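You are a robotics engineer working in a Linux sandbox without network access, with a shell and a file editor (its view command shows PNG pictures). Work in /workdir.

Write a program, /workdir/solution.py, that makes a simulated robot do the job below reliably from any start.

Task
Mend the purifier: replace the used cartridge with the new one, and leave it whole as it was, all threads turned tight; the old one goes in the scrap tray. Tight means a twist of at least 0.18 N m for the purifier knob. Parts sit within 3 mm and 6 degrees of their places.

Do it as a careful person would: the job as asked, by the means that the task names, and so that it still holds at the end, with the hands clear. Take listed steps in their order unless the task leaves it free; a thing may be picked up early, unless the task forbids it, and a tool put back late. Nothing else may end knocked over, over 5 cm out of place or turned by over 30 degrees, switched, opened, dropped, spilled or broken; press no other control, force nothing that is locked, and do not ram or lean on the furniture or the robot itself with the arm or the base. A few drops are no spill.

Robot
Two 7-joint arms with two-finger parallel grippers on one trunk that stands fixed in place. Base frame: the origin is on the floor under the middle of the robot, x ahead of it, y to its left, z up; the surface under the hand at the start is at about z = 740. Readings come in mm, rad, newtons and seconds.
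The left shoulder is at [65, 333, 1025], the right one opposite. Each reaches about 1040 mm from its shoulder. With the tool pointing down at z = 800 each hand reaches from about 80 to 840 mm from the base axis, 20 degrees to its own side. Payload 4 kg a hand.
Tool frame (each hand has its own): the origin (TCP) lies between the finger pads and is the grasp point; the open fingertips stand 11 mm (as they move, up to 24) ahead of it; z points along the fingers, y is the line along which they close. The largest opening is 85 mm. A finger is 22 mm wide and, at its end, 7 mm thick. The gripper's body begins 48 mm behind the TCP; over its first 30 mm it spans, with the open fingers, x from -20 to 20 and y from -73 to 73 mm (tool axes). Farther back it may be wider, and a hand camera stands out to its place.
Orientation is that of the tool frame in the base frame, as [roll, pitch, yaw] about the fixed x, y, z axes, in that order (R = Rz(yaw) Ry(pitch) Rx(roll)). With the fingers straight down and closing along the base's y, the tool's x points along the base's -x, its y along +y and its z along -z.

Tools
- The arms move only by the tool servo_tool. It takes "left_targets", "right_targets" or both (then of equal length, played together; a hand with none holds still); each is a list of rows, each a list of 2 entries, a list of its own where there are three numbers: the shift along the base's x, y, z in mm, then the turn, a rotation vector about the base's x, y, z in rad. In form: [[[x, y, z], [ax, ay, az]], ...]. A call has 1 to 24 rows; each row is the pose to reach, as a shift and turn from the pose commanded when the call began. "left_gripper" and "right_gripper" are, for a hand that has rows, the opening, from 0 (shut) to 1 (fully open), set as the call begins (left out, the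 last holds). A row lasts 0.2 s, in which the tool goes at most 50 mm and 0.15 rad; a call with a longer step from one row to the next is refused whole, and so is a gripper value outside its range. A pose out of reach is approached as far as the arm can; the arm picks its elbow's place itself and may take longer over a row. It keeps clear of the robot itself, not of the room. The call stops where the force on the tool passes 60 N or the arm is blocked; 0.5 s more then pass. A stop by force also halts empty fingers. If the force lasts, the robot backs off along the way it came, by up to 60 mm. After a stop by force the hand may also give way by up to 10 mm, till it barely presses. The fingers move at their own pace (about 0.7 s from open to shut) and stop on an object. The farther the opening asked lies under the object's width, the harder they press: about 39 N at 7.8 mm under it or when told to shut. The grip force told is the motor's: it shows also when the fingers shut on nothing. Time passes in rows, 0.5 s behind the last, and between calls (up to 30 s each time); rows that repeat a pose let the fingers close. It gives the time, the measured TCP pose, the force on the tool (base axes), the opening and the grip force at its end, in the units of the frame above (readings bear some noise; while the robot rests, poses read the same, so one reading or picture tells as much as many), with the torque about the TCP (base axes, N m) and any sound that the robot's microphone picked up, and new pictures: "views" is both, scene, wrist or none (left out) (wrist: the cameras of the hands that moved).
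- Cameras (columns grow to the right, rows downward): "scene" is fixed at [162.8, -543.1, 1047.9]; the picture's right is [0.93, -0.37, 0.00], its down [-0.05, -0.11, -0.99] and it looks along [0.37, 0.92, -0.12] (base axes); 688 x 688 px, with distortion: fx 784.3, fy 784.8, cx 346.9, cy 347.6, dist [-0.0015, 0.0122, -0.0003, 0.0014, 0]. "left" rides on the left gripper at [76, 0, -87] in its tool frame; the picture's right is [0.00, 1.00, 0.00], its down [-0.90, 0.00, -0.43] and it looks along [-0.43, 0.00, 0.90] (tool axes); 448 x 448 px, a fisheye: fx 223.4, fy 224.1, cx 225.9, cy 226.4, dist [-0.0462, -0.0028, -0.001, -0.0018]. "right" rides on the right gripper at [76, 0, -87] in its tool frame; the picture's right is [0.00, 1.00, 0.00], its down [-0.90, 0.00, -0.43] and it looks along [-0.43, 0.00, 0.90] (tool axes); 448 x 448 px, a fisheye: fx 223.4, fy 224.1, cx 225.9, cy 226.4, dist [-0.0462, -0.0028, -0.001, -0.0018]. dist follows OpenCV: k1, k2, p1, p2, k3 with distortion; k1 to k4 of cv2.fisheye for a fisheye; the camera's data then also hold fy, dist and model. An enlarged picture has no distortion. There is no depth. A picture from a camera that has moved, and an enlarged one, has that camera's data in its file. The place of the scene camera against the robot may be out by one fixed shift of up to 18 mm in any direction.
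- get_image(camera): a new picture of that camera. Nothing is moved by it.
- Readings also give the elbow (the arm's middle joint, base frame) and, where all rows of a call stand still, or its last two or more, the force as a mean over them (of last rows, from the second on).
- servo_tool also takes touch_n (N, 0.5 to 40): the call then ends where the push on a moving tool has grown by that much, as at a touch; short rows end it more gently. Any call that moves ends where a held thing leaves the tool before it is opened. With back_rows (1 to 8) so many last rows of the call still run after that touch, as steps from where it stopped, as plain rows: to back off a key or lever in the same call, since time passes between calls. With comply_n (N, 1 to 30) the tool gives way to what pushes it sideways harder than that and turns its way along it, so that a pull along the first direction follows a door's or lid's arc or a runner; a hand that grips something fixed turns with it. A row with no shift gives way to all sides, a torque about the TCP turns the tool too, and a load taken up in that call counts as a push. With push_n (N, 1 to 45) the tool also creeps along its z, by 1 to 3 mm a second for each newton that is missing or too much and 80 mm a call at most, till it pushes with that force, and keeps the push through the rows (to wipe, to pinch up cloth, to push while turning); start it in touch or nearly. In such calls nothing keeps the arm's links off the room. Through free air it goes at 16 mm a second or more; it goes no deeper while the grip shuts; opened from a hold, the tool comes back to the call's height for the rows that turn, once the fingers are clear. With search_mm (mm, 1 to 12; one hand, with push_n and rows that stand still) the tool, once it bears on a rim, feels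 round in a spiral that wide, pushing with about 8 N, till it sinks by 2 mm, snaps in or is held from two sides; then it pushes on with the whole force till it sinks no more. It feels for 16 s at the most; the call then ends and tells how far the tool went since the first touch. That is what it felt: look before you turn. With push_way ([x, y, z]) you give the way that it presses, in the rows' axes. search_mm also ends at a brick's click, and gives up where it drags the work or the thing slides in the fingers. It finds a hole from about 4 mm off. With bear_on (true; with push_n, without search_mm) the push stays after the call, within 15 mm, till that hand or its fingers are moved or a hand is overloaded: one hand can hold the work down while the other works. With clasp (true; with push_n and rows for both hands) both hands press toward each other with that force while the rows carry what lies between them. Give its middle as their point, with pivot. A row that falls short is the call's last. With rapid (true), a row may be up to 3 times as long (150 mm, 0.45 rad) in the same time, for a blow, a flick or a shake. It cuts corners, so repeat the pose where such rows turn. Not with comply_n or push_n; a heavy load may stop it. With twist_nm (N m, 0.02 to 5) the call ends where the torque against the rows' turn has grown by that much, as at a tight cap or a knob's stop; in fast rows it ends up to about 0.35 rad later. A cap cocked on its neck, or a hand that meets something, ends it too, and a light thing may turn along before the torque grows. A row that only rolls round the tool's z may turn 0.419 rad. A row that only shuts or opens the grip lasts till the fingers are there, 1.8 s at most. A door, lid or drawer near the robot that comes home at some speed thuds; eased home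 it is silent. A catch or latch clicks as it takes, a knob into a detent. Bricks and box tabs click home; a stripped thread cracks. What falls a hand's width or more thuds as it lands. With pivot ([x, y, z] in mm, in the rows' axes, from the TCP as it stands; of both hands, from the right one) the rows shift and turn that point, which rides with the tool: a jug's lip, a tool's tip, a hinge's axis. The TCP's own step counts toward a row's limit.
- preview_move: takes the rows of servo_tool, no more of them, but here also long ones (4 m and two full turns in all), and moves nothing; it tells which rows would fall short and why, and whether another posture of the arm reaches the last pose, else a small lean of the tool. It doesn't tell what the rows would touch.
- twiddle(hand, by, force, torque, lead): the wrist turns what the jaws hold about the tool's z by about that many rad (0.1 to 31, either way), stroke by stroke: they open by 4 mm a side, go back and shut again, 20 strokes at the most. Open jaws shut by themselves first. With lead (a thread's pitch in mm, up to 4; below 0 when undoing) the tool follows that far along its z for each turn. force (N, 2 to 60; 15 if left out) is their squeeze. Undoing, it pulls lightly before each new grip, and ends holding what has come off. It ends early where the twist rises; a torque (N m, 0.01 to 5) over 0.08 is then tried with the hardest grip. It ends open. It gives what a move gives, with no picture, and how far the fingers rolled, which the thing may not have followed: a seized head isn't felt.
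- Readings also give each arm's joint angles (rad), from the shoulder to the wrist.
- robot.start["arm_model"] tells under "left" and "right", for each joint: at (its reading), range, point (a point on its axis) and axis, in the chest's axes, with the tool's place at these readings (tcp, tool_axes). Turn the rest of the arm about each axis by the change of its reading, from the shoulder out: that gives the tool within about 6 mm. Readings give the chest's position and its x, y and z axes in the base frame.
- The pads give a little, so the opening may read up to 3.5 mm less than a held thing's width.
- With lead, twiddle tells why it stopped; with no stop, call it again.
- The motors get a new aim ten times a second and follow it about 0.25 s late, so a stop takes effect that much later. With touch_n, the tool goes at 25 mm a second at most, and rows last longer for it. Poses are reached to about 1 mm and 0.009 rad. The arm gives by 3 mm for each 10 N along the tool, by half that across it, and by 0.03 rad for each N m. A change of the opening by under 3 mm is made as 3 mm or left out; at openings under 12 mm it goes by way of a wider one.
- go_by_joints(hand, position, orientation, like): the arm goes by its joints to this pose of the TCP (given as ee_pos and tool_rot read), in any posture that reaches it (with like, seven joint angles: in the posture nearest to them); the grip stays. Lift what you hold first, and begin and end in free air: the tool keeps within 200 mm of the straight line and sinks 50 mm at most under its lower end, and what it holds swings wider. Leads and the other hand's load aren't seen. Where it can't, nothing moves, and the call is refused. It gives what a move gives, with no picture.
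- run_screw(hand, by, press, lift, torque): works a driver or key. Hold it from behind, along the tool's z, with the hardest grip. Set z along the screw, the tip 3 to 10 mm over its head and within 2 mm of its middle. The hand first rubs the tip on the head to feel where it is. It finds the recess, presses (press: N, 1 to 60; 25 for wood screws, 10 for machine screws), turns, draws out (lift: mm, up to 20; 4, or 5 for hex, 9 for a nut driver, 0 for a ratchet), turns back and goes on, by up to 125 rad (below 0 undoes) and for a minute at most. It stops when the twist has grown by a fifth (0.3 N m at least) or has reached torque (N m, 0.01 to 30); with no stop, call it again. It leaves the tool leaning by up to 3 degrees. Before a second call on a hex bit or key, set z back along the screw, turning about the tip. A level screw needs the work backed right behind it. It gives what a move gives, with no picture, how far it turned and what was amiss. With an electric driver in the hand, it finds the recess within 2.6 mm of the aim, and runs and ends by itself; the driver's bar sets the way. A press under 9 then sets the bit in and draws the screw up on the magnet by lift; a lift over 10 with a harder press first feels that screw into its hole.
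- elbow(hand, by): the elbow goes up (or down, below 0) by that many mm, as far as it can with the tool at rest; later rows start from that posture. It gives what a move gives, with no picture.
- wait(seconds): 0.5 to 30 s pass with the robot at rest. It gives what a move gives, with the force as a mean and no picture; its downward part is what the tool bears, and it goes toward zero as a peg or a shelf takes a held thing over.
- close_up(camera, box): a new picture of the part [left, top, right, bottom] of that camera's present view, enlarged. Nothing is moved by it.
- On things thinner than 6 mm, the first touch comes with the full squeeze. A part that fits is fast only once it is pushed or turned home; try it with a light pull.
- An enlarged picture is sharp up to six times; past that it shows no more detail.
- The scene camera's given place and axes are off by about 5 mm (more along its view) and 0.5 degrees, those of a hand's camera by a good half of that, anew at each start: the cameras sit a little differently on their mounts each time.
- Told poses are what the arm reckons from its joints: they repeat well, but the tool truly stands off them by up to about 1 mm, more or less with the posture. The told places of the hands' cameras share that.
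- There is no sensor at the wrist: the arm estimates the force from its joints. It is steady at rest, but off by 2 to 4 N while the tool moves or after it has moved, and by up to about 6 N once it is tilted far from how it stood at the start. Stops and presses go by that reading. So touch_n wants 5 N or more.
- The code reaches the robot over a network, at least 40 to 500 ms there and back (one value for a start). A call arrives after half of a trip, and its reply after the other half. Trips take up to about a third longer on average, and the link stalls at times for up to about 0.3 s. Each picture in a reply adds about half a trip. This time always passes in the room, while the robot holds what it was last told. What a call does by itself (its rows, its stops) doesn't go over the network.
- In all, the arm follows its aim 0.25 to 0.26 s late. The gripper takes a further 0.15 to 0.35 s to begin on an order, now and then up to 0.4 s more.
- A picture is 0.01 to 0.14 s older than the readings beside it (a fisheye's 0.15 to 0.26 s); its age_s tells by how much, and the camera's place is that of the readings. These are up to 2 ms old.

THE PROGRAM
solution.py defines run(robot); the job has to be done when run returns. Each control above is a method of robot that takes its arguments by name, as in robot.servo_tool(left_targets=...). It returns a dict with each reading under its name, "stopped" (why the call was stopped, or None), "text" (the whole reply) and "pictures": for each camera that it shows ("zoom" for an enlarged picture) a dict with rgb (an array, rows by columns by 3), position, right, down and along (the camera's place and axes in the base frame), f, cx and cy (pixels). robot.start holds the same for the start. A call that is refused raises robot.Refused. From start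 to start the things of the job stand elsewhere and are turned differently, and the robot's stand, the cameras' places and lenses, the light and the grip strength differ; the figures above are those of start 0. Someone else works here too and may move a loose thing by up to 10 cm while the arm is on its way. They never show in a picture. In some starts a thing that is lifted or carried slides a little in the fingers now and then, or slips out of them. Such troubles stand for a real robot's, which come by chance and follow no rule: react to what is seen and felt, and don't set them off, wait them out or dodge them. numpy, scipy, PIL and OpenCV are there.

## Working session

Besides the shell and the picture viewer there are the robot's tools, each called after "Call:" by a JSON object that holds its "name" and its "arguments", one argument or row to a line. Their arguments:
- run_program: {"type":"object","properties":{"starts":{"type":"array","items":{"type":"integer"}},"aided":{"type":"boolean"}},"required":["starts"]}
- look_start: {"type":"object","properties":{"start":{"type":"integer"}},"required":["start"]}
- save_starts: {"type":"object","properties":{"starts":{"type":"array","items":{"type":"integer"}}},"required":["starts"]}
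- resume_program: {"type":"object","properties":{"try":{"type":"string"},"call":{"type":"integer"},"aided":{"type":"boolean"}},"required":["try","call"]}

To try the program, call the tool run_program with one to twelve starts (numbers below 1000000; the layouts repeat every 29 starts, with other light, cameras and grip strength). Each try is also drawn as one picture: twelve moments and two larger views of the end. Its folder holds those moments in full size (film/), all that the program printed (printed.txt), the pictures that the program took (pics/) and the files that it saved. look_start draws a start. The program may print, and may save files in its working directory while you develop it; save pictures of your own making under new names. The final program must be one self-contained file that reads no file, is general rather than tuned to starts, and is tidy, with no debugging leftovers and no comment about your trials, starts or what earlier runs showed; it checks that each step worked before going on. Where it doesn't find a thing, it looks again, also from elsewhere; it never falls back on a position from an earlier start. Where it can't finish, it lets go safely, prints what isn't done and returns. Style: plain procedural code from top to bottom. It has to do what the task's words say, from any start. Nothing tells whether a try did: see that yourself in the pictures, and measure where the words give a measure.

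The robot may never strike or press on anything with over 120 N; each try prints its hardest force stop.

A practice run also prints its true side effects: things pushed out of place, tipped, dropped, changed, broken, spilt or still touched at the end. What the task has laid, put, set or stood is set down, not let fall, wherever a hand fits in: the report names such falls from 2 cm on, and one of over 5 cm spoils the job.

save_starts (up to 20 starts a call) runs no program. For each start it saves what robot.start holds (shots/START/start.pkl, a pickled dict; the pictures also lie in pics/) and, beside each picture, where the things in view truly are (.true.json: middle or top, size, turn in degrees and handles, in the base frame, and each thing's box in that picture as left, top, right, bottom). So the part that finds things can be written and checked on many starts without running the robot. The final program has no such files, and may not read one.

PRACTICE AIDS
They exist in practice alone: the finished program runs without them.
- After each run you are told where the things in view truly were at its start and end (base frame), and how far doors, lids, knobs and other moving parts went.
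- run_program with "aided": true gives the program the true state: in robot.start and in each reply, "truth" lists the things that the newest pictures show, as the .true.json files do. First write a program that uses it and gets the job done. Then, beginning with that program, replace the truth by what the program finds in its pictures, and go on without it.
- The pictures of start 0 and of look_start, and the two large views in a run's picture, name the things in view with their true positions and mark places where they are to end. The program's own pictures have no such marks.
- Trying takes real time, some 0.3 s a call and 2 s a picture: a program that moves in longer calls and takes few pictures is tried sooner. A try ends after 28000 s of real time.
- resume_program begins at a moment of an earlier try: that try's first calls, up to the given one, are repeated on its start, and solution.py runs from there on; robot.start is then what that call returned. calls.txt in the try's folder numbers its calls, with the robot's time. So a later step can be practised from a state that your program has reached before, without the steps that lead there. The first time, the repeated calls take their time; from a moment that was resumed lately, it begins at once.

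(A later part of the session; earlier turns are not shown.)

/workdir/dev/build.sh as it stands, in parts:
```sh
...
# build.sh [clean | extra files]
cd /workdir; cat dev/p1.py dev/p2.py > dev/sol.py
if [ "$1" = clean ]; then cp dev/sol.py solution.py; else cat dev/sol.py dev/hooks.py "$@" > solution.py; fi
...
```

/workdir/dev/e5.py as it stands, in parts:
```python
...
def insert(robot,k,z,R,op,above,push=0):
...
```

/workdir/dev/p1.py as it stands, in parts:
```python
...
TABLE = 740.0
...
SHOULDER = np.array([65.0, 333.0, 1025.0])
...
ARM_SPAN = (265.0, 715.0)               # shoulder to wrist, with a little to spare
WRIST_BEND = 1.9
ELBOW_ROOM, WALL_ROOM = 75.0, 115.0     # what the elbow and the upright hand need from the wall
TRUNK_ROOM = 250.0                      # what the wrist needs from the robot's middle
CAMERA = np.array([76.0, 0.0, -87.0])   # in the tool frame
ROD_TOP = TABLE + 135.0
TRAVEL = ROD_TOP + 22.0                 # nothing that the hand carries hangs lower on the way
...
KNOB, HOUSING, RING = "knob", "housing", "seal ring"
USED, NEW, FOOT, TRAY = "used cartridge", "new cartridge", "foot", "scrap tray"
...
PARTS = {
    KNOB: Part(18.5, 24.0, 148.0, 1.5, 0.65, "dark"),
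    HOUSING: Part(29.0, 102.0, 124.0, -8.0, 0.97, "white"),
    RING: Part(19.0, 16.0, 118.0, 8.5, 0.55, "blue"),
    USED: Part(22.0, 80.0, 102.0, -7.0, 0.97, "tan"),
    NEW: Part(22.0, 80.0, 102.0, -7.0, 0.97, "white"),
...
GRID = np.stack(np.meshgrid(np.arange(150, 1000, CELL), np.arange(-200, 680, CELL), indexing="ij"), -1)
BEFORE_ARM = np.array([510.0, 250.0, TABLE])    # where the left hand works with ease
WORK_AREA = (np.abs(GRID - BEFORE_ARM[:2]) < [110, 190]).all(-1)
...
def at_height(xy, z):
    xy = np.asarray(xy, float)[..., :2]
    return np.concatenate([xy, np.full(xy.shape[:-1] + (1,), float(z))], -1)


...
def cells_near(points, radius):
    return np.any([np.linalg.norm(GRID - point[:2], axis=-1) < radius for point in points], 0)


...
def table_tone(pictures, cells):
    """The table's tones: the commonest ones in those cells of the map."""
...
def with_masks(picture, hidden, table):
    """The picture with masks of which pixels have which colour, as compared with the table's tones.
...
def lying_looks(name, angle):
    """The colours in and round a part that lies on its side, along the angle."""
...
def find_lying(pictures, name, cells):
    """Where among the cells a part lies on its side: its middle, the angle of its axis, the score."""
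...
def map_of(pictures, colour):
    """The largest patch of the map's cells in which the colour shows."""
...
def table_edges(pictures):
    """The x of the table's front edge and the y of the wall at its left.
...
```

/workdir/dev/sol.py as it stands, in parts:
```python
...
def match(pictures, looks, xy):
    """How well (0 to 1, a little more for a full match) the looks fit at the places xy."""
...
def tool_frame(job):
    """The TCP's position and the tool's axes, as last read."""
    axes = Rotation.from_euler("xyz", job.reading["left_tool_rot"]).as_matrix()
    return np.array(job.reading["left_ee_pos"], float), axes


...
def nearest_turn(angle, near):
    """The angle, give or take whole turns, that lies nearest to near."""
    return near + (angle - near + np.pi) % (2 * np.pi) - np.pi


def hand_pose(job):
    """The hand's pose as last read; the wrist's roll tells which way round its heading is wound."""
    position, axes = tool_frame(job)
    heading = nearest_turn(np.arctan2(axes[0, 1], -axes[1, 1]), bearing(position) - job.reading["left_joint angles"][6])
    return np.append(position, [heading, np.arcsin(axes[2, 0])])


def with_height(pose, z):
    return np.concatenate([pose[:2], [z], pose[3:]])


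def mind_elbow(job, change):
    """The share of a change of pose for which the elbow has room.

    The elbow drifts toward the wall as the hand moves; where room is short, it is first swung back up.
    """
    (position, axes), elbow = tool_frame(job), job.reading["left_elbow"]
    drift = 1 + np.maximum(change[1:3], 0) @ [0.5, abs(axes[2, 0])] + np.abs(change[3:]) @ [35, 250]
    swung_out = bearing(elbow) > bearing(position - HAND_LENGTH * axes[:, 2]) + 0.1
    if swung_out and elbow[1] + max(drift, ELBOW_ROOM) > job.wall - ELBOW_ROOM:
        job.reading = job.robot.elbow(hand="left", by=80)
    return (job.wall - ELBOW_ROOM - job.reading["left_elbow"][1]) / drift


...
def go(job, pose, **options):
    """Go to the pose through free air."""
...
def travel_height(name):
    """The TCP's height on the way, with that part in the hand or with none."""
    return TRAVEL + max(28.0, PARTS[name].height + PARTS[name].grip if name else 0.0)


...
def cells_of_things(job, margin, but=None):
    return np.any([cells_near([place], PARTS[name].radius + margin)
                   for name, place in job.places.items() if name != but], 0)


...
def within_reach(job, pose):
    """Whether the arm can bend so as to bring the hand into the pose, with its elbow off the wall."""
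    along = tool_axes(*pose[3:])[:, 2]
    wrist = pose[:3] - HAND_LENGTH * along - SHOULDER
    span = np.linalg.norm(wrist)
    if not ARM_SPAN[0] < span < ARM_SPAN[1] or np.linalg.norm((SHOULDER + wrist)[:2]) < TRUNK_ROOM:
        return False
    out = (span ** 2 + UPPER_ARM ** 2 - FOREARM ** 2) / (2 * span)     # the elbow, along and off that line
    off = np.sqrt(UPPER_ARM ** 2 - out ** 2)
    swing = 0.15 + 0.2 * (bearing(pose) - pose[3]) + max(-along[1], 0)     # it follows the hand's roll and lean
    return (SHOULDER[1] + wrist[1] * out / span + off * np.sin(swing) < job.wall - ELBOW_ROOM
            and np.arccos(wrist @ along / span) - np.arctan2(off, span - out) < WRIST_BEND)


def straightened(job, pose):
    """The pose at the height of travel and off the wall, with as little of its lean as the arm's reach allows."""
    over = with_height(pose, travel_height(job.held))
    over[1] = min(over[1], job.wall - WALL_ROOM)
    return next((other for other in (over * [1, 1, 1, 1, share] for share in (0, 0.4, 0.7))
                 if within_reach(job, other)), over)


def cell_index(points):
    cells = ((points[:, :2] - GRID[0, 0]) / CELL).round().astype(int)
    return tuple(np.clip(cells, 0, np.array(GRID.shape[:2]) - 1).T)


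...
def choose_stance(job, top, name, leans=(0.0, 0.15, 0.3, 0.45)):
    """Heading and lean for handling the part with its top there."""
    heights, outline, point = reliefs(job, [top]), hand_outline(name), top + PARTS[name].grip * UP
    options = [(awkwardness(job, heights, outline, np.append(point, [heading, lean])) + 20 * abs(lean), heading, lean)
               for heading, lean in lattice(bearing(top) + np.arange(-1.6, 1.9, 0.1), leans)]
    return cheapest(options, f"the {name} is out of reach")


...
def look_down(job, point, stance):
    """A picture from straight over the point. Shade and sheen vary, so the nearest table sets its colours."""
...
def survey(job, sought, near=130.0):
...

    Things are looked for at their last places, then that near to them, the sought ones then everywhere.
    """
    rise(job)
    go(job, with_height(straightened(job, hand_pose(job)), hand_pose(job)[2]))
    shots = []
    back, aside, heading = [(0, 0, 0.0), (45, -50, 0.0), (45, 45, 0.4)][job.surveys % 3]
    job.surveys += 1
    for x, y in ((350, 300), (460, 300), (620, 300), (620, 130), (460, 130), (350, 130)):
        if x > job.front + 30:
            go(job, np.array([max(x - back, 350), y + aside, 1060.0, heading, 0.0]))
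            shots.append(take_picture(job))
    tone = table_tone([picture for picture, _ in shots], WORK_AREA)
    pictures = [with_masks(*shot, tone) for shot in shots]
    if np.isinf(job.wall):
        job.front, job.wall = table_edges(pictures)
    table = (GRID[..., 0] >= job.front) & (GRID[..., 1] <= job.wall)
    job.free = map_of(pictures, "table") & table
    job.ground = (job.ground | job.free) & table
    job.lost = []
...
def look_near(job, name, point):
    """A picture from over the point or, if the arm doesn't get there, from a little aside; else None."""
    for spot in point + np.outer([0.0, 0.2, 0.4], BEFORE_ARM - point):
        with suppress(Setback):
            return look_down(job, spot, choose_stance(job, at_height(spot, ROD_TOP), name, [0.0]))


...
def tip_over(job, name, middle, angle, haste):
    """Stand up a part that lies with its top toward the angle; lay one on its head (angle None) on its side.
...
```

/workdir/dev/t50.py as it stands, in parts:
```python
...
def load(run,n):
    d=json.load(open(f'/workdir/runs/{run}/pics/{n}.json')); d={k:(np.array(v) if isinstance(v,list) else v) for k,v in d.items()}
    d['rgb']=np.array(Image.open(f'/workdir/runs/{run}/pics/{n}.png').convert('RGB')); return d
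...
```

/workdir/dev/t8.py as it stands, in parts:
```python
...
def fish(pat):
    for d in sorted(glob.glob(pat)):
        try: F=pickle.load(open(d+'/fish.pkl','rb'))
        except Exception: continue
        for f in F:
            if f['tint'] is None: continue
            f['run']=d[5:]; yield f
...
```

View /workdir/dev/a.png

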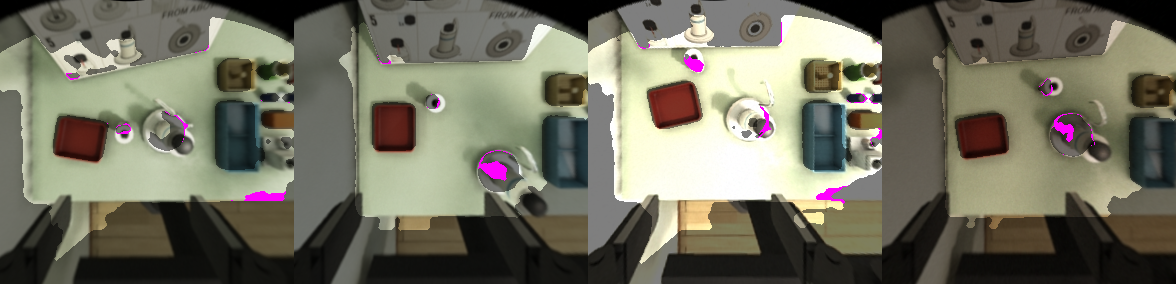

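```bash
cd /workdir; cat > dev/t68.py <<'EOF'
import sys,re,glob; sys.path.insert(0,'dev')
from sol import *
np.set_printoptions(precision=2,suppress=True,linewidth=200)
R=[]
for f in sorted(glob.glob('runs/0[4-6]*/log.txt')):
    prev=None
    for l in open(f):
        m=re.match(r"\s*(\d+)\s+[\d.]+\s+(\w+) (\d+) .*?\[([^\]]*)\] \[([^\]]*)\] F .* j \[([^\]]*)\] el \[([^\]]*)\]",l)
        if not m: continue
        p,r,j,e=(np.array(eval(m[k])) for k in (4,5,6,7))
        job=SimpleNamespace(reading={'left_ee_pos':p,'left_tool_rot':r,'left_joint angles':j}); cur=(hand_pose(job),e,j)
        if prev and m[2]=='servo':
            c=cur[0]-prev[0]; c[3]=nearest_turn(c[3],0)
            R.append((f[5:-8],int(m[1]),prev[0],c,prev[1][1],e[1],j[1]))
        prev=cur
def report(k,kh=35,ky=0.5):
    rows=[]
    for f,n,p,c,e0,e1,j2 in R:
        d=1+np.maximum(c[1:3],0)@[ky,abs(np.sin(p[4]))]+np.abs(c[3:])@[kh,k]
        if e1>340: rows.append((e1-e0-d,f,n,p,c,e0,e1,j2))
    rows.sort(key=lambda r:-r[0]); print('k',k,kh,ky,len(rows))
    for r in rows[:7]: print('  %.0f'%r[0],*r[1:])
report(250); report(400)
EOF
python3 dev/t68.py
```

```text
k 250 35 0.5 451
  146 063_start1045 459 [500.3  197.   970.6    0.12  -0.01] [-150.6    53.5    88.2    -0.11    0.01] 171.0 350.9 -0.059
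  143 063_start1045 97 [343.9   47.9  925.2   -0.18   0.  ] [-87.9  243.9   -1.7    0.76   0.  ] 142.2 435.0 -0.264
  140 063_start1038 472 [557.7  205.2  925.    -0.45   0.  ] [-207.6    95.    134.8     0.44   -0.  ] 165.0 370.0 -0.106
  121 062_start1039 145 [363.  207.4 924.9  -0.2   0. ] [-13.2   92.6  135.     0.19   0.  ] 213.1 388.0 -0.15
  114 063_start1046 146 [308.6  124.2  925.1    1.09  -0.01] [ 41.7  176.7  134.7   -1.1    0.01] 187.1 432.2 -0.258
  107 063_start1038 213 [533.8  181.6  925.1   -0.51   0.  ] [-183.9   163.7   135.3     0.91   -0.01] 158.9 383.0 -0.141
  104 061_start1039 44 [ 415.3  175.7 1059.6    0.4    0. ] [-110.7   -0.5    0.5    0.     0. ] 252.0 357.1 -0.072
k 400 35 0.5 451
  145 063_start1045 459 [500.3  197.   970.6    0.12  -0.01] [-150.6    53.5    88.2    -0.11    0.01] 171.0 350.9 -0.059
  142 063_start1045 97 [343.9   47.9  925.2   -0.18   0.  ] [-87.9  243.9   -1.7    0.76   0.  ] 142.2 435.0 -0.264
  139 063_start1038 472 [557.7  205.2  925.    -0.45   0.  ] [-207.6    95.    134.8     0.44   -0.  ] 165.0 370.0 -0.106
  121 062_start1039 145 [363.  207.4 924.9  -0.2   0. ] [-13.2   92.6  135.     0.19   0.  ] 213.1 388.0 -0.15
  112 063_start1046 146 [308.6  124.2  925.1    1.09  -0.01] [ 41.7  176.7  134.7   -1.1    0.01] 187.1 432.2 -0.258
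  106 063_start1038 213 [533.8  181.6  925.1   -0.51   0.  ] [-183.9   163.7   135.3     0.91   -0.01] 158.9 383.0 -0.141
  104 061_start1039 44 [ 415.3  175.7 1059.6    0.4    0. ] [-110.7   -0.5    0.5    0.     0. ] 252.0 357.1 -0.072
```

```bash
cd /workdir; cat >> dev/t68.py <<'EOF'
print('-----')
def rep2(kx,ky,kz,kh,kl):
    for lo,hi in ((0,9),(-9,0)):
        rows=[]
        for f,n,p,c,e0,e1,j2 in R:
            d=1+np.maximum(c[:3]*[-1,1,1],0)@[kx,ky,kz+abs(np.sin(p[4]))]+np.abs(c[3:])@[kh,kl]
            if e1>320 and lo<j2<hi: rows.append((e1-e0-d,f,n,p,c,e0,e1,j2))
        rows.sort(key=lambda r:-r[0]); print((kx,ky,kz,kh,kl),len(rows))
        for r in rows[:4]: print('  %.0f'%r[0],*r[1:])
rep2(0,.5,0,35,250); rep2(.5,.8,.4,35,300)
print([ (f,n,j2,e1) for f,n,p,c,e0,e1,j2 in R if j2<-0.03 and f[:3] in ('058','059')][:30])
EOF
python3 dev/t68.py | sed -n '/-----/,$p'
```

```text
-----
(0, 0.5, 0, 35, 250) 607
  125 058_start1009 184 [512.6  192.7  990.8    0.2    0.01] [-201.2    -5.8    -0.3    -0.74   -0.01] 171.8 325.2 0.009
  104 058_start230 324 [515.8  432.   925.4   -0.02   0.48] [   1.1    -0.6  -114.     -0.      0.01] 372.0 478.9 0.613
  84 062_start1043 84 [310.4  222.1  770.4   -1.25  -0.  ] [  0.   -0.1 199.9   0.    0. ] 247.9 332.9 0.012
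  73 063_start1048 120 [829.6  444.4  924.6    0.16   0.86] [  -0.6     0.8  -109.     -0.01   -0.01] 362.0 440.0 0.991
(0, 0.5, 0, 35, 250) 200
  146 063_start1045 459 [500.3  197.   970.6    0.12  -0.01] [-150.6    53.5    88.2    -0.11    0.01] 171.0 350.9 -0.059
  143 063_start1045 97 [343.9   47.9  925.2   -0.18   0.  ] [-87.9  243.9   -1.7    0.76   0.  ] 142.2 435.0 -0.264
  140 063_start1038 472 [557.7  205.2  925.    -0.45   0.  ] [-207.6    95.    134.8     0.44   -0.  ] 165.0 370.0 -0.106
  121 062_start1039 145 [363.  207.4 924.9  -0.2   0. ] [-13.2   92.6  135.     0.19   0.  ] 213.1 388.0 -0.15
(0.5, 0.8, 0.4, 35, 300) 607
  104 058_start230 324 [515.8  432.   925.4   -0.02   0.48] [   1.1    -0.6  -114.     -0.      0.01] 372.0 478.9 0.613
  72 063_start1048 120 [829.6  444.4  924.6    0.16   0.86] [  -0.6     0.8  -109.     -0.01   -0.01] 362.0 440.0 0.991
  63 063_start1048 189 [844.3  442.7  925.3    0.1    0.85] [   0.2   -0.4 -109.1   -0.    -0. ] 373.0 438.2 1.011
  56 058_start230 547 [523.2  474.3  924.8    0.16   0.78] [   0.3     0.   -113.8    -0.      0.01] 425.0 484.1 0.726
(0.5, 0.8, 0.4, 35, 300) 200
  49 061_start1039 44 [ 415.3  175.7 1059.6    0.4    0. ] [-110.7   -0.5    0.5    0.     0. ] 252.0 357.1 -0.072
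  48 063_start1045 67 [276.   405.9  924.9    1.57   0.85] [ -1.   -34.2   -0.4   -0.01  -0.82] 123.0 420.0 -0.234
  47 061_start1044 40 [ 415.2  175.9 1060.1    0.4    0. ] [-110.1    -0.4    -0.3     0.01   -0.  ] 252.0 356.0 -0.068
  47 061_start1046 44 [ 415.2  175.5 1060.9    0.4   -0. ] [-110.     -0.7    -1.2    -0.01   -0.  ] 251.1 355.2 -0.066
[]
```

```bash
cd /workdir; python3 - <<'EOF'
s=open('dev/p2.py').read()
s=s.replace('''    drift = 1 + np.maximum(change[1:3], 0) @ [0.5, abs(axes[2, 0])] + np.abs(change[3:]) @ [35, 250]
''','''    drift = (1 + np.maximum(change[:3] * [-1, 1, 1], 0) @ [0.5, 0.8, 0.4 + abs(axes[2, 0])]
             + np.abs(change[3:]) @ [35, 300])
''')
s=s.replace('''    return (SHOULDER[1] + wrist[1] * out / span + off * np.sin(swing) < job.wall - ELBOW_ROOM
''','''    return (SHOULDER[1] + wrist[1] * out / span + off * np.sin(swing) < job.wall - ELBOW_ROOM
            and np.arcsin(wrist[2] / span) + np.arctan2(off, out) < ELBOW_RISE
''')
s=s.replace('''    """The pose at the height of travel and off the wall, with as little of its lean as the arm's reach allows."""
    over = with_height(pose, travel_height(job.held))
    over[1] = min(over[1], job.wall - WALL_ROOM)
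''','''    """The pose at the height of travel, off the wall and the shoulder, and as upright as the arm's reach allows."""
    over = with_height(pose, travel_height(job.held))
    over[:2] = max(over[0], NEAREST), min(over[1], job.wall - WALL_ROOM)
''')
s=s.replace('''    for x, y in ((350, 300), (460, 300), (620, 300), (620, 130), (460, 130), (350, 130)):
        if x > job.front + 30:
            go(job, np.array([max(x - back, 350), y + aside, 1060.0, heading, 0.0]))
''','''    for x, y in ((NEAREST, 300), (460, 300), (620, 300), (620, 130), (460, 130), (NEAREST, 130)):
        if x > job.front + 55:
            go(job, np.array([max(x - back, NEAREST), y + aside, 1060.0, heading, -0.2 * (x == NEAREST)]))
''')
s=s.replace('''    for spot in point + np.outer([0.0, 0.2, 0.4], BEFORE_ARM - point):
        with suppress(Setback):
            return look_down(job, spot, choose_stance(job, at_height(spot, ROD_TOP), name, [0.0]))
''','''    leans = [-0.25 if point[0] < NEAREST else 0.0]
    for spot in point + np.outer([0.0, 0.2, 0.4], BEFORE_ARM - point):
        with suppress(Setback):
            return look_down(job, spot, choose_stance(job, at_height(spot, ROD_TOP), name, leans))
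''')
open('dev/p2.py','w').write(s)
s=open('dev/p1.py').read()
s=s.replace("WRIST_BEND = 1.9\n","WRIST_BEND, ELBOW_RISE = 1.9, 1.6       # an elbow that rises past the upright swings out toward the wall\n")
s=s.replace("TRUNK_ROOM = 250.0                      # what the wrist needs from the robot's middle\n","TRUNK_ROOM = 250.0                      # what the wrist needs from the robot's middle\nNEAREST = 370.0                         # up to this x the upright hand comes in with ease\n")
open('dev/p1.py','w').write(s)
EOF
cat dev/p1.py dev/p2.py > dev/sol.py
cat > dev/t69.py <<'EOF'
import sys,pickle,numpy as np,time
sys.path.insert(0,'dev')
import sol as S
from sol import *
from multiprocessing import Pool
np.set_printoptions(precision=2,suppress=True,linewidth=200)
J=pickle.load(open('runs/063_start1045/jobs.pkl','rb'))
def mk():
    st=pickle.loads(J[min(J)]); job=SimpleNamespace(**st); job.held=None; job.setbacks=[]
    job.free=job.ground&~cells_of_things(job,0); return job
class Got(Exception): pass
def sp(job,name,start,end,side): raise Got('T' if abs(start[4])>0.51 or start[4] in (S.TIP*PARTS[name].tip) else 'm')
def sf(job,w): raise Got('r')
S.shift_part=sp; S.set_fingers=sf; S.look_down=lambda job,spot,st:(spot,st); S.parking_pose=lambda *a:None
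def one(a):
    name,x,y=a; job=mk(); p=np.array([x,y,TABLE+PARTS[name].radius])
    if not job.free[cell_index(p[None])][0]: return '  .      '
    r=look_near(job,name,p); s='%3d'%np.linalg.norm(r[0]-p) if r else ' --'
    try: choose_stance(job,at_height(p,TABLE+PARTS[name].height),name); s+='S'
    except Setback: s+='-'
    for ang in (0.0,0.8,1.57,2.4):
        try: tip_over(job,name,p,ang,15)
        except Got as g: s+=str(g)
        except Setback as e: s+='X' if 'reach' in str(e) else 'P'
    return s+' '
if __name__=='__main__':
    job=mk(); print(job.places,job.front,job.wall)
    ys=[460,430,380,300,220,140,60,0]; xs=[400,360,320,280,250,225]
    for name in sys.argv[1:] or [KNOB]:
        with Pool(2) as P: R=P.map(one,[(name,x,y) for x in xs for y in ys])
        print(name); print('      ',' '.join('%-9d'%y for y in ys))
        for i,x in enumerate(xs): print(x,'',' '.join(R[i*len(ys):(i+1)*len(ys)]))
EOF
time python3 dev/t69.py knob "new cartridge"
```

```text
{'foot': array([415.82,  49.41, 762.  ]), 'new cartridge': array([564.27, 278.57, 820.  ]), 'scrap tray': array([518.46, 372.05, 770.  ])} 201.0 484.0
knob
       460       430       380       300       220       140       60        0        
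400   95-rrrr   42-rrmm    0Srmrm    0Smmmm    0STTmm    0SmmTm    .         .      
360   ---rrrr   94-rrmm   39Srmmm    0STmmm    0STTmm    0SmmTm    .         0Smmmr 
320   ---rrrr  104-rrrm   46Srrmm    0STmmm    0STTmm    0Smmmm    0Smmmm    0Smmmm 
280   ---XXXX  117-rrrm   52Srrrm   47STrmm    0STTmm    0SmTmm    0Smmmm    0Smmmm 
250   ---XXXX  126-rrrm   58-rrrm   53-Trrm   52-Tmmm    0STmmm    0Smmmm    0Smmmr 
225   ---XXXr   ---rrrm  125-rrrm  115-Trrm   57-Tmrm    0-Tmrm   68STmrm   75STTmm 
new cartridge
       460       430       380       300       220       140       60        0        
400   95-rrrr   42-rrmm    0Srmmm    0Smmmm    0STmmm    0Smmmm    .         .      
360   ---rrrr   94-rrmm   39Srmmm    0Smmmm    0STmmm    0Smmmm    .         0Smmmm 
320   ---rrrr  105-rrmm   46Srrmm    0Smmmm    0STmmm    0SmTmm    0Smmmm    0Smmmm 
280   ---XXXX  117-rrrm   53Srrrm   47Smrmm    0STmmm    0SmTmm    0Smmmm    0Smmmm 
250   ---XXXX  126-rrrm   58Srrrm   53-Trmm   52-Tmmm    0-mTmm    0SmTmm    0Smmmm 
225   ---XXXr   ---rrrm  125-rrrm  116-Trrm   57-Tmrm    0-mmrm   68Smmmm   75Smmmm 
real	0m29.710s
user	0m53.295s
sys	0m0.606s
```

```bash
cd /workdir; sed -i 's/np.outer(\[0.0, 0.2, 0.4\], BEFORE_ARM/np.outer([0.0, 0.2, 0.4, 0.6], BEFORE_ARM/' dev/p2.py; cat dev/p1.py dev/p2.py > dev/sol.py; cat > dev/t70.py <<'EOF'
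import sys,pickle,numpy as np,cv2
sys.path.insert(0,'dev')
from sol import *
from multiprocessing import Pool
np.set_printoptions(precision=2,suppress=True,linewidth=200)
C=[c for c in pickle.load(open('/tmp/lying.pkl','rb')) if len(c[5])>1]
seen=set(); D=[]
for c in C:
    k=(c[0],c[2],tuple((c[3]/20).round()))
    if k not in seen: seen.add(k); D.append(c)
def pics(shots):
    t=table_tone([p for p,_ in shots],WORK_AREA); return [with_masks(*s,t) for s in shots]
def one(c):
    run,n,name,xy,a,shots,places=c
    F=pickle.load(open(f'runs/{run}/fish.pkl','rb')); S=[e for e in F[:6] if abs(e['tcp'][0][2]-1060)<3]
    if len(S) not in (4,6) or S[0] is not F[0] or F[len(S)]['places'].keys()!={FOOT,NEW,TRAY} or n<20: return None
    P0=pics([e['shot'] for e in S]); fr,w=table_edges(P0); table=(GRID[...,0]>=fr)&(GRID[...,1]<=w)
    P=pics(shots); job=SimpleNamespace(places=F[len(S)]['places'])
    ground=(map_of(P0,'table')|cells_of_things(job,15)|map_of(P,'table'))&table
    job.places={k:v for k,v in places.items() if k!=name}
    cells=ndimage.binary_erosion(ground,iterations=2)&~cells_of_things(job,0.6*PARTS[name].radius,but=TRAY)
    t=find_lying(P,name,cells&cells_near([xy],30)); f=find_lying(P,name,cells&cells_near([xy],300)&~cells_near([xy],70))
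    f0=match(P0,lying_looks(name,f[1]),f[0][None])[0]; t0=match(P0,lying_looks(name,t[1]),t[0][None])[0]
    return run,n,name,xy,'true %.2f (first %.2f)'%(t[2],t0),'false %.2f (first %.2f)'%(f[2],f0),f[0][:2].round(),'<<<' if f[2]>t[2] else ''
if __name__=='__main__':
    cv2.setNumThreads(1)
    with Pool(2) as P:
        for r in P.map(one,D,1):
            if r: print(*r)
EOF
time python3 dev/t70.py
```

```text
018_start38 140 new cartridge [594. 171.] true 1.04 (first 0.09) false 0.88 (first 0.43) [764. -30.] 
018_start39 213 housing [485. 115.] true 0.99 (first 0.00) false 0.87 (first 0.00) [350.   6.] 
040_start30 138 new cartridge [568. 209.] true 1.05 (first 0.00) false 0.94 (first 0.00) [554. -36.] 
044_start112 52 knob [414. 248.] true 0.92 (first 0.00) false 0.43 (first 0.17) [453.  -6.] 
044_start112 115 knob [479. 258.] true 0.97 (first 0.00) false 0.44 (first 0.30) [714. 169.] 
058_start230 201 seal ring [545. 518.] true 0.99 (first 0.00) false 0.00 (first 0.00) [402. 256.] 
058_start230 240 seal ring [468. 455.] true 0.99 (first 0.00) false 0.00 (first 0.00) [402. 166.] 
058_start230 279 seal ring [543. 488.] true 1.00 (first 0.00) false 0.00 (first 0.00) [402. 250.] 
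058_start230 309 seal ring [522. 431.] true 1.00 (first 0.00) false 0.00 (first 0.00) [402. 160.] 
058_start230 575 knob [510. 256.] true 0.62 (first 0.00) false 0.53 (first 0.66) [394. 124.] 
059_start1010 80 knob [396. 261.] true 0.99 (first 0.00) false 0.33 (first 0.03) [532. 485.] 
059_start1010 120 knob [546.  85.] true 1.00 (first 0.00) false 0.84 (first 0.67) [ 517. -196.] 
059_start1010 160 knob [377. 232.] true 1.04 (first 0.00) false 0.68 (first 0.37) [357. -57.] 
059_start1038 51 knob [325. 482.] true 0.86 (first 0.00) false 0.62 (first 0.45) [543. 363.] 
059_start211 248 knob [478. 206.] true 0.93 (first 0.00) false 0.52 (first 0.13) [521. -54.] 
060_start1038 28 knob [352. 447.] true 0.80 (first 0.00) false 0.61 (first 0.17) [528. 363.] 
060_start1038 61 knob [378. 407.] true 0.91 (first 0.00) false 0.59 (first 0.37) [529. 370.] 
060_start1038 101 knob [522. 226.] true 0.87 (first 0.00) false 0.60 (first 0.53) [497. -62.] 
060_start1038 141 knob [377. 306.] true 0.96 (first 0.00) false 0.66 (first 0.11) [531. 363.] 
060_start1038 182 knob [566. 130.] true 0.97 (first 0.00) false 0.97 (first 0.96) [ 511. -144.] <<<
062_start1038 59 new cartridge [249. 472.] true 1.00 (first 0.00) false 0.89 (first 0.79) [447. 531.] 
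062_start1038 104 new cartridge [515. 202.] true 1.04 (first 0.00) false 0.88 (first 0.74) [642. 215.] 
062_start1038 198 new cartridge [236. 388.] true 1.00 (first 0.01) false 0.96 (first 0.64) [194. 519.] 
062_start1038 235 new cartridge [245. 356.] true 1.02 (first 0.00) false 0.92 (first 0.33) [195. 536.] 
062_start1038 317 new cartridge [552. 255.] true 1.04 (first 0.00) false 0.95 (first 0.70) [427. 528.] 
062_start1038 360 new cartridge [568. 122.] true 1.04 (first 0.00) false 0.83 (first 0.67) [773. -58.] 
062_start1038 401 new cartridge [443. 271.] true 1.05 (first 0.00) false 0.95 (first 0.85) [586. 544.] 
062_start1039 57 new cartridge [251. 260.] true 1.04 (first 0.00) false 0.92 (first 0.63) [401. 482.] 
062_start1039 104 new cartridge [533. 222.] true 1.04 (first 0.03) false 0.91 (first 0.70) [653. 141.] 
062_start1043 55 new cartridge [312. 222.] true 1.03 (first 0.00) false 0.95 (first 0.52) [289. -66.] 
062_start1043 96 new cartridge [409. 183.] true 1.04 (first 0.00) false 0.97 (first 0.05) [ 309. -115.] 
062_start1043 207 new cartridge [280. 184.] true 1.01 (first 0.00) false 0.96 (first 0.32) [ 321. -103.] 
062_start1043 248 new cartridge [431. 239.] true 1.05 (first 0.00) false 0.92 (first 0.43) [307. -31.] 
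063_start1032 111 new cartridge [584. 227.] true 1.04 (first 0.00) false 0.97 (first 0.88) [391.   6.] 
063_start1038 67 new cartridge [237. 483.] true 1.00 (first 0.00) false 0.88 (first 0.88) [481. 531.] 
063_start1038 102 new cartridge [283. 424.] true 1.03 (first 0.00) false 0.95 (first 0.41) [193. 535.] 
063_start1038 134 new cartridge [311. 388.] true 1.03 (first 0.00) false 0.94 (first 0.92) [482. 532.] 
063_start1038 174 new cartridge [532. 227.] true 1.04 (first 0.00) false 0.97 (first 0.84) [657.  77.] 
063_start1038 252 new cartridge [223. 385.] true 1.03 (first 0.00) false 0.93 (first 0.62) [202. 533.] 
063_start1038 289 new cartridge [293. 505.] true 0.99 (first 0.05) false 0.96 (first 0.72) [198. 519.] 
063_start1038 323 new cartridge [327. 490.] true 1.01 (first 0.01) false 0.95 (first 0.40) [446. 541.] 
063_start1038 357 new cartridge [355. 463.] true 1.02 (first 0.00) false 0.93 (first 0.90) [194. 523.] 
063_start1038 390 new cartridge [379. 432.] true 1.01 (first 0.00) false 0.96 (first 0.58) [200. 518.] 
063_start1038 432 new cartridge [428. 275.] true 1.04 (first 0.00) false 0.97 (first 0.82) [656.  76.] 
063_start1039 56 new cartridge [248. 262.] true 1.05 (first 0.00) false 0.94 (first 0.39) [446. 474.] 
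063_start1039 102 new cartridge [532. 200.] true 1.04 (first 0.00) false 0.95 (first 0.73) [656. 140.] 
063_start1045 77 new cartridge [235. 426.] true 1.00 (first 0.00) false 0.91 (first 0.45) [538. 483.] 
063_start1045 131 new cartridge [270. 404.] true 1.03 (first 0.00) false 0.89 (first 0.27) [207. 487.] 
063_start1045 176 new cartridge [305. 381.] true 1.03 (first 0.00) false 0.91 (first 0.49) [259. 487.] 
063_start1045 219 new cartridge [337. 357.] true 1.03 (first 0.00) false 0.90 (first 0.61) [536. 483.] 
063_start1045 297 new cartridge [257. 316.] true 1.05 (first 0.00) false 0.86 (first 0.58) [276. 484.] 
063_start1045 344 new cartridge [408. 239.] true 1.05 (first 0.00) false 0.90 (first 0.52) [537. 483.] 
063_start1045 385 new cartridge [323. 144.] true 1.05 (first 0.00) false 0.93 (first 0.83) [406.  95.] 
063_start1045 426 new cartridge [523. 199.] true 1.05 (first 0.00) false 0.86 (first 0.64) [513. 490.] 
063_start1045 460 new cartridge [558. 205.] true 1.04 (first 0.00) false 0.91 (first 0.48) [537. 483.] 
063_start1046 57 new cartridge [236. 290.] true 1.03 (first 0.00) false 0.91 (first 0.70) [433. 483.] 
063_start1046 105 new cartridge [513. 222.] true 1.05 (first 0.00) false 0.98 (first 0.88) [657. 297.] 
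063_start1048 57 new cartridge [394. 229.] true 1.02 (first 0.00) false 0.97 (first 0.84) [396. -17.] 
063_start1048 93 new cartridge [522.  88.] true 1.03 (first 0.00) false 0.99 (first 0.15) [388. -52.] 
real	1m18.334s
user	2m26.470s
sys	0m3.496s
```

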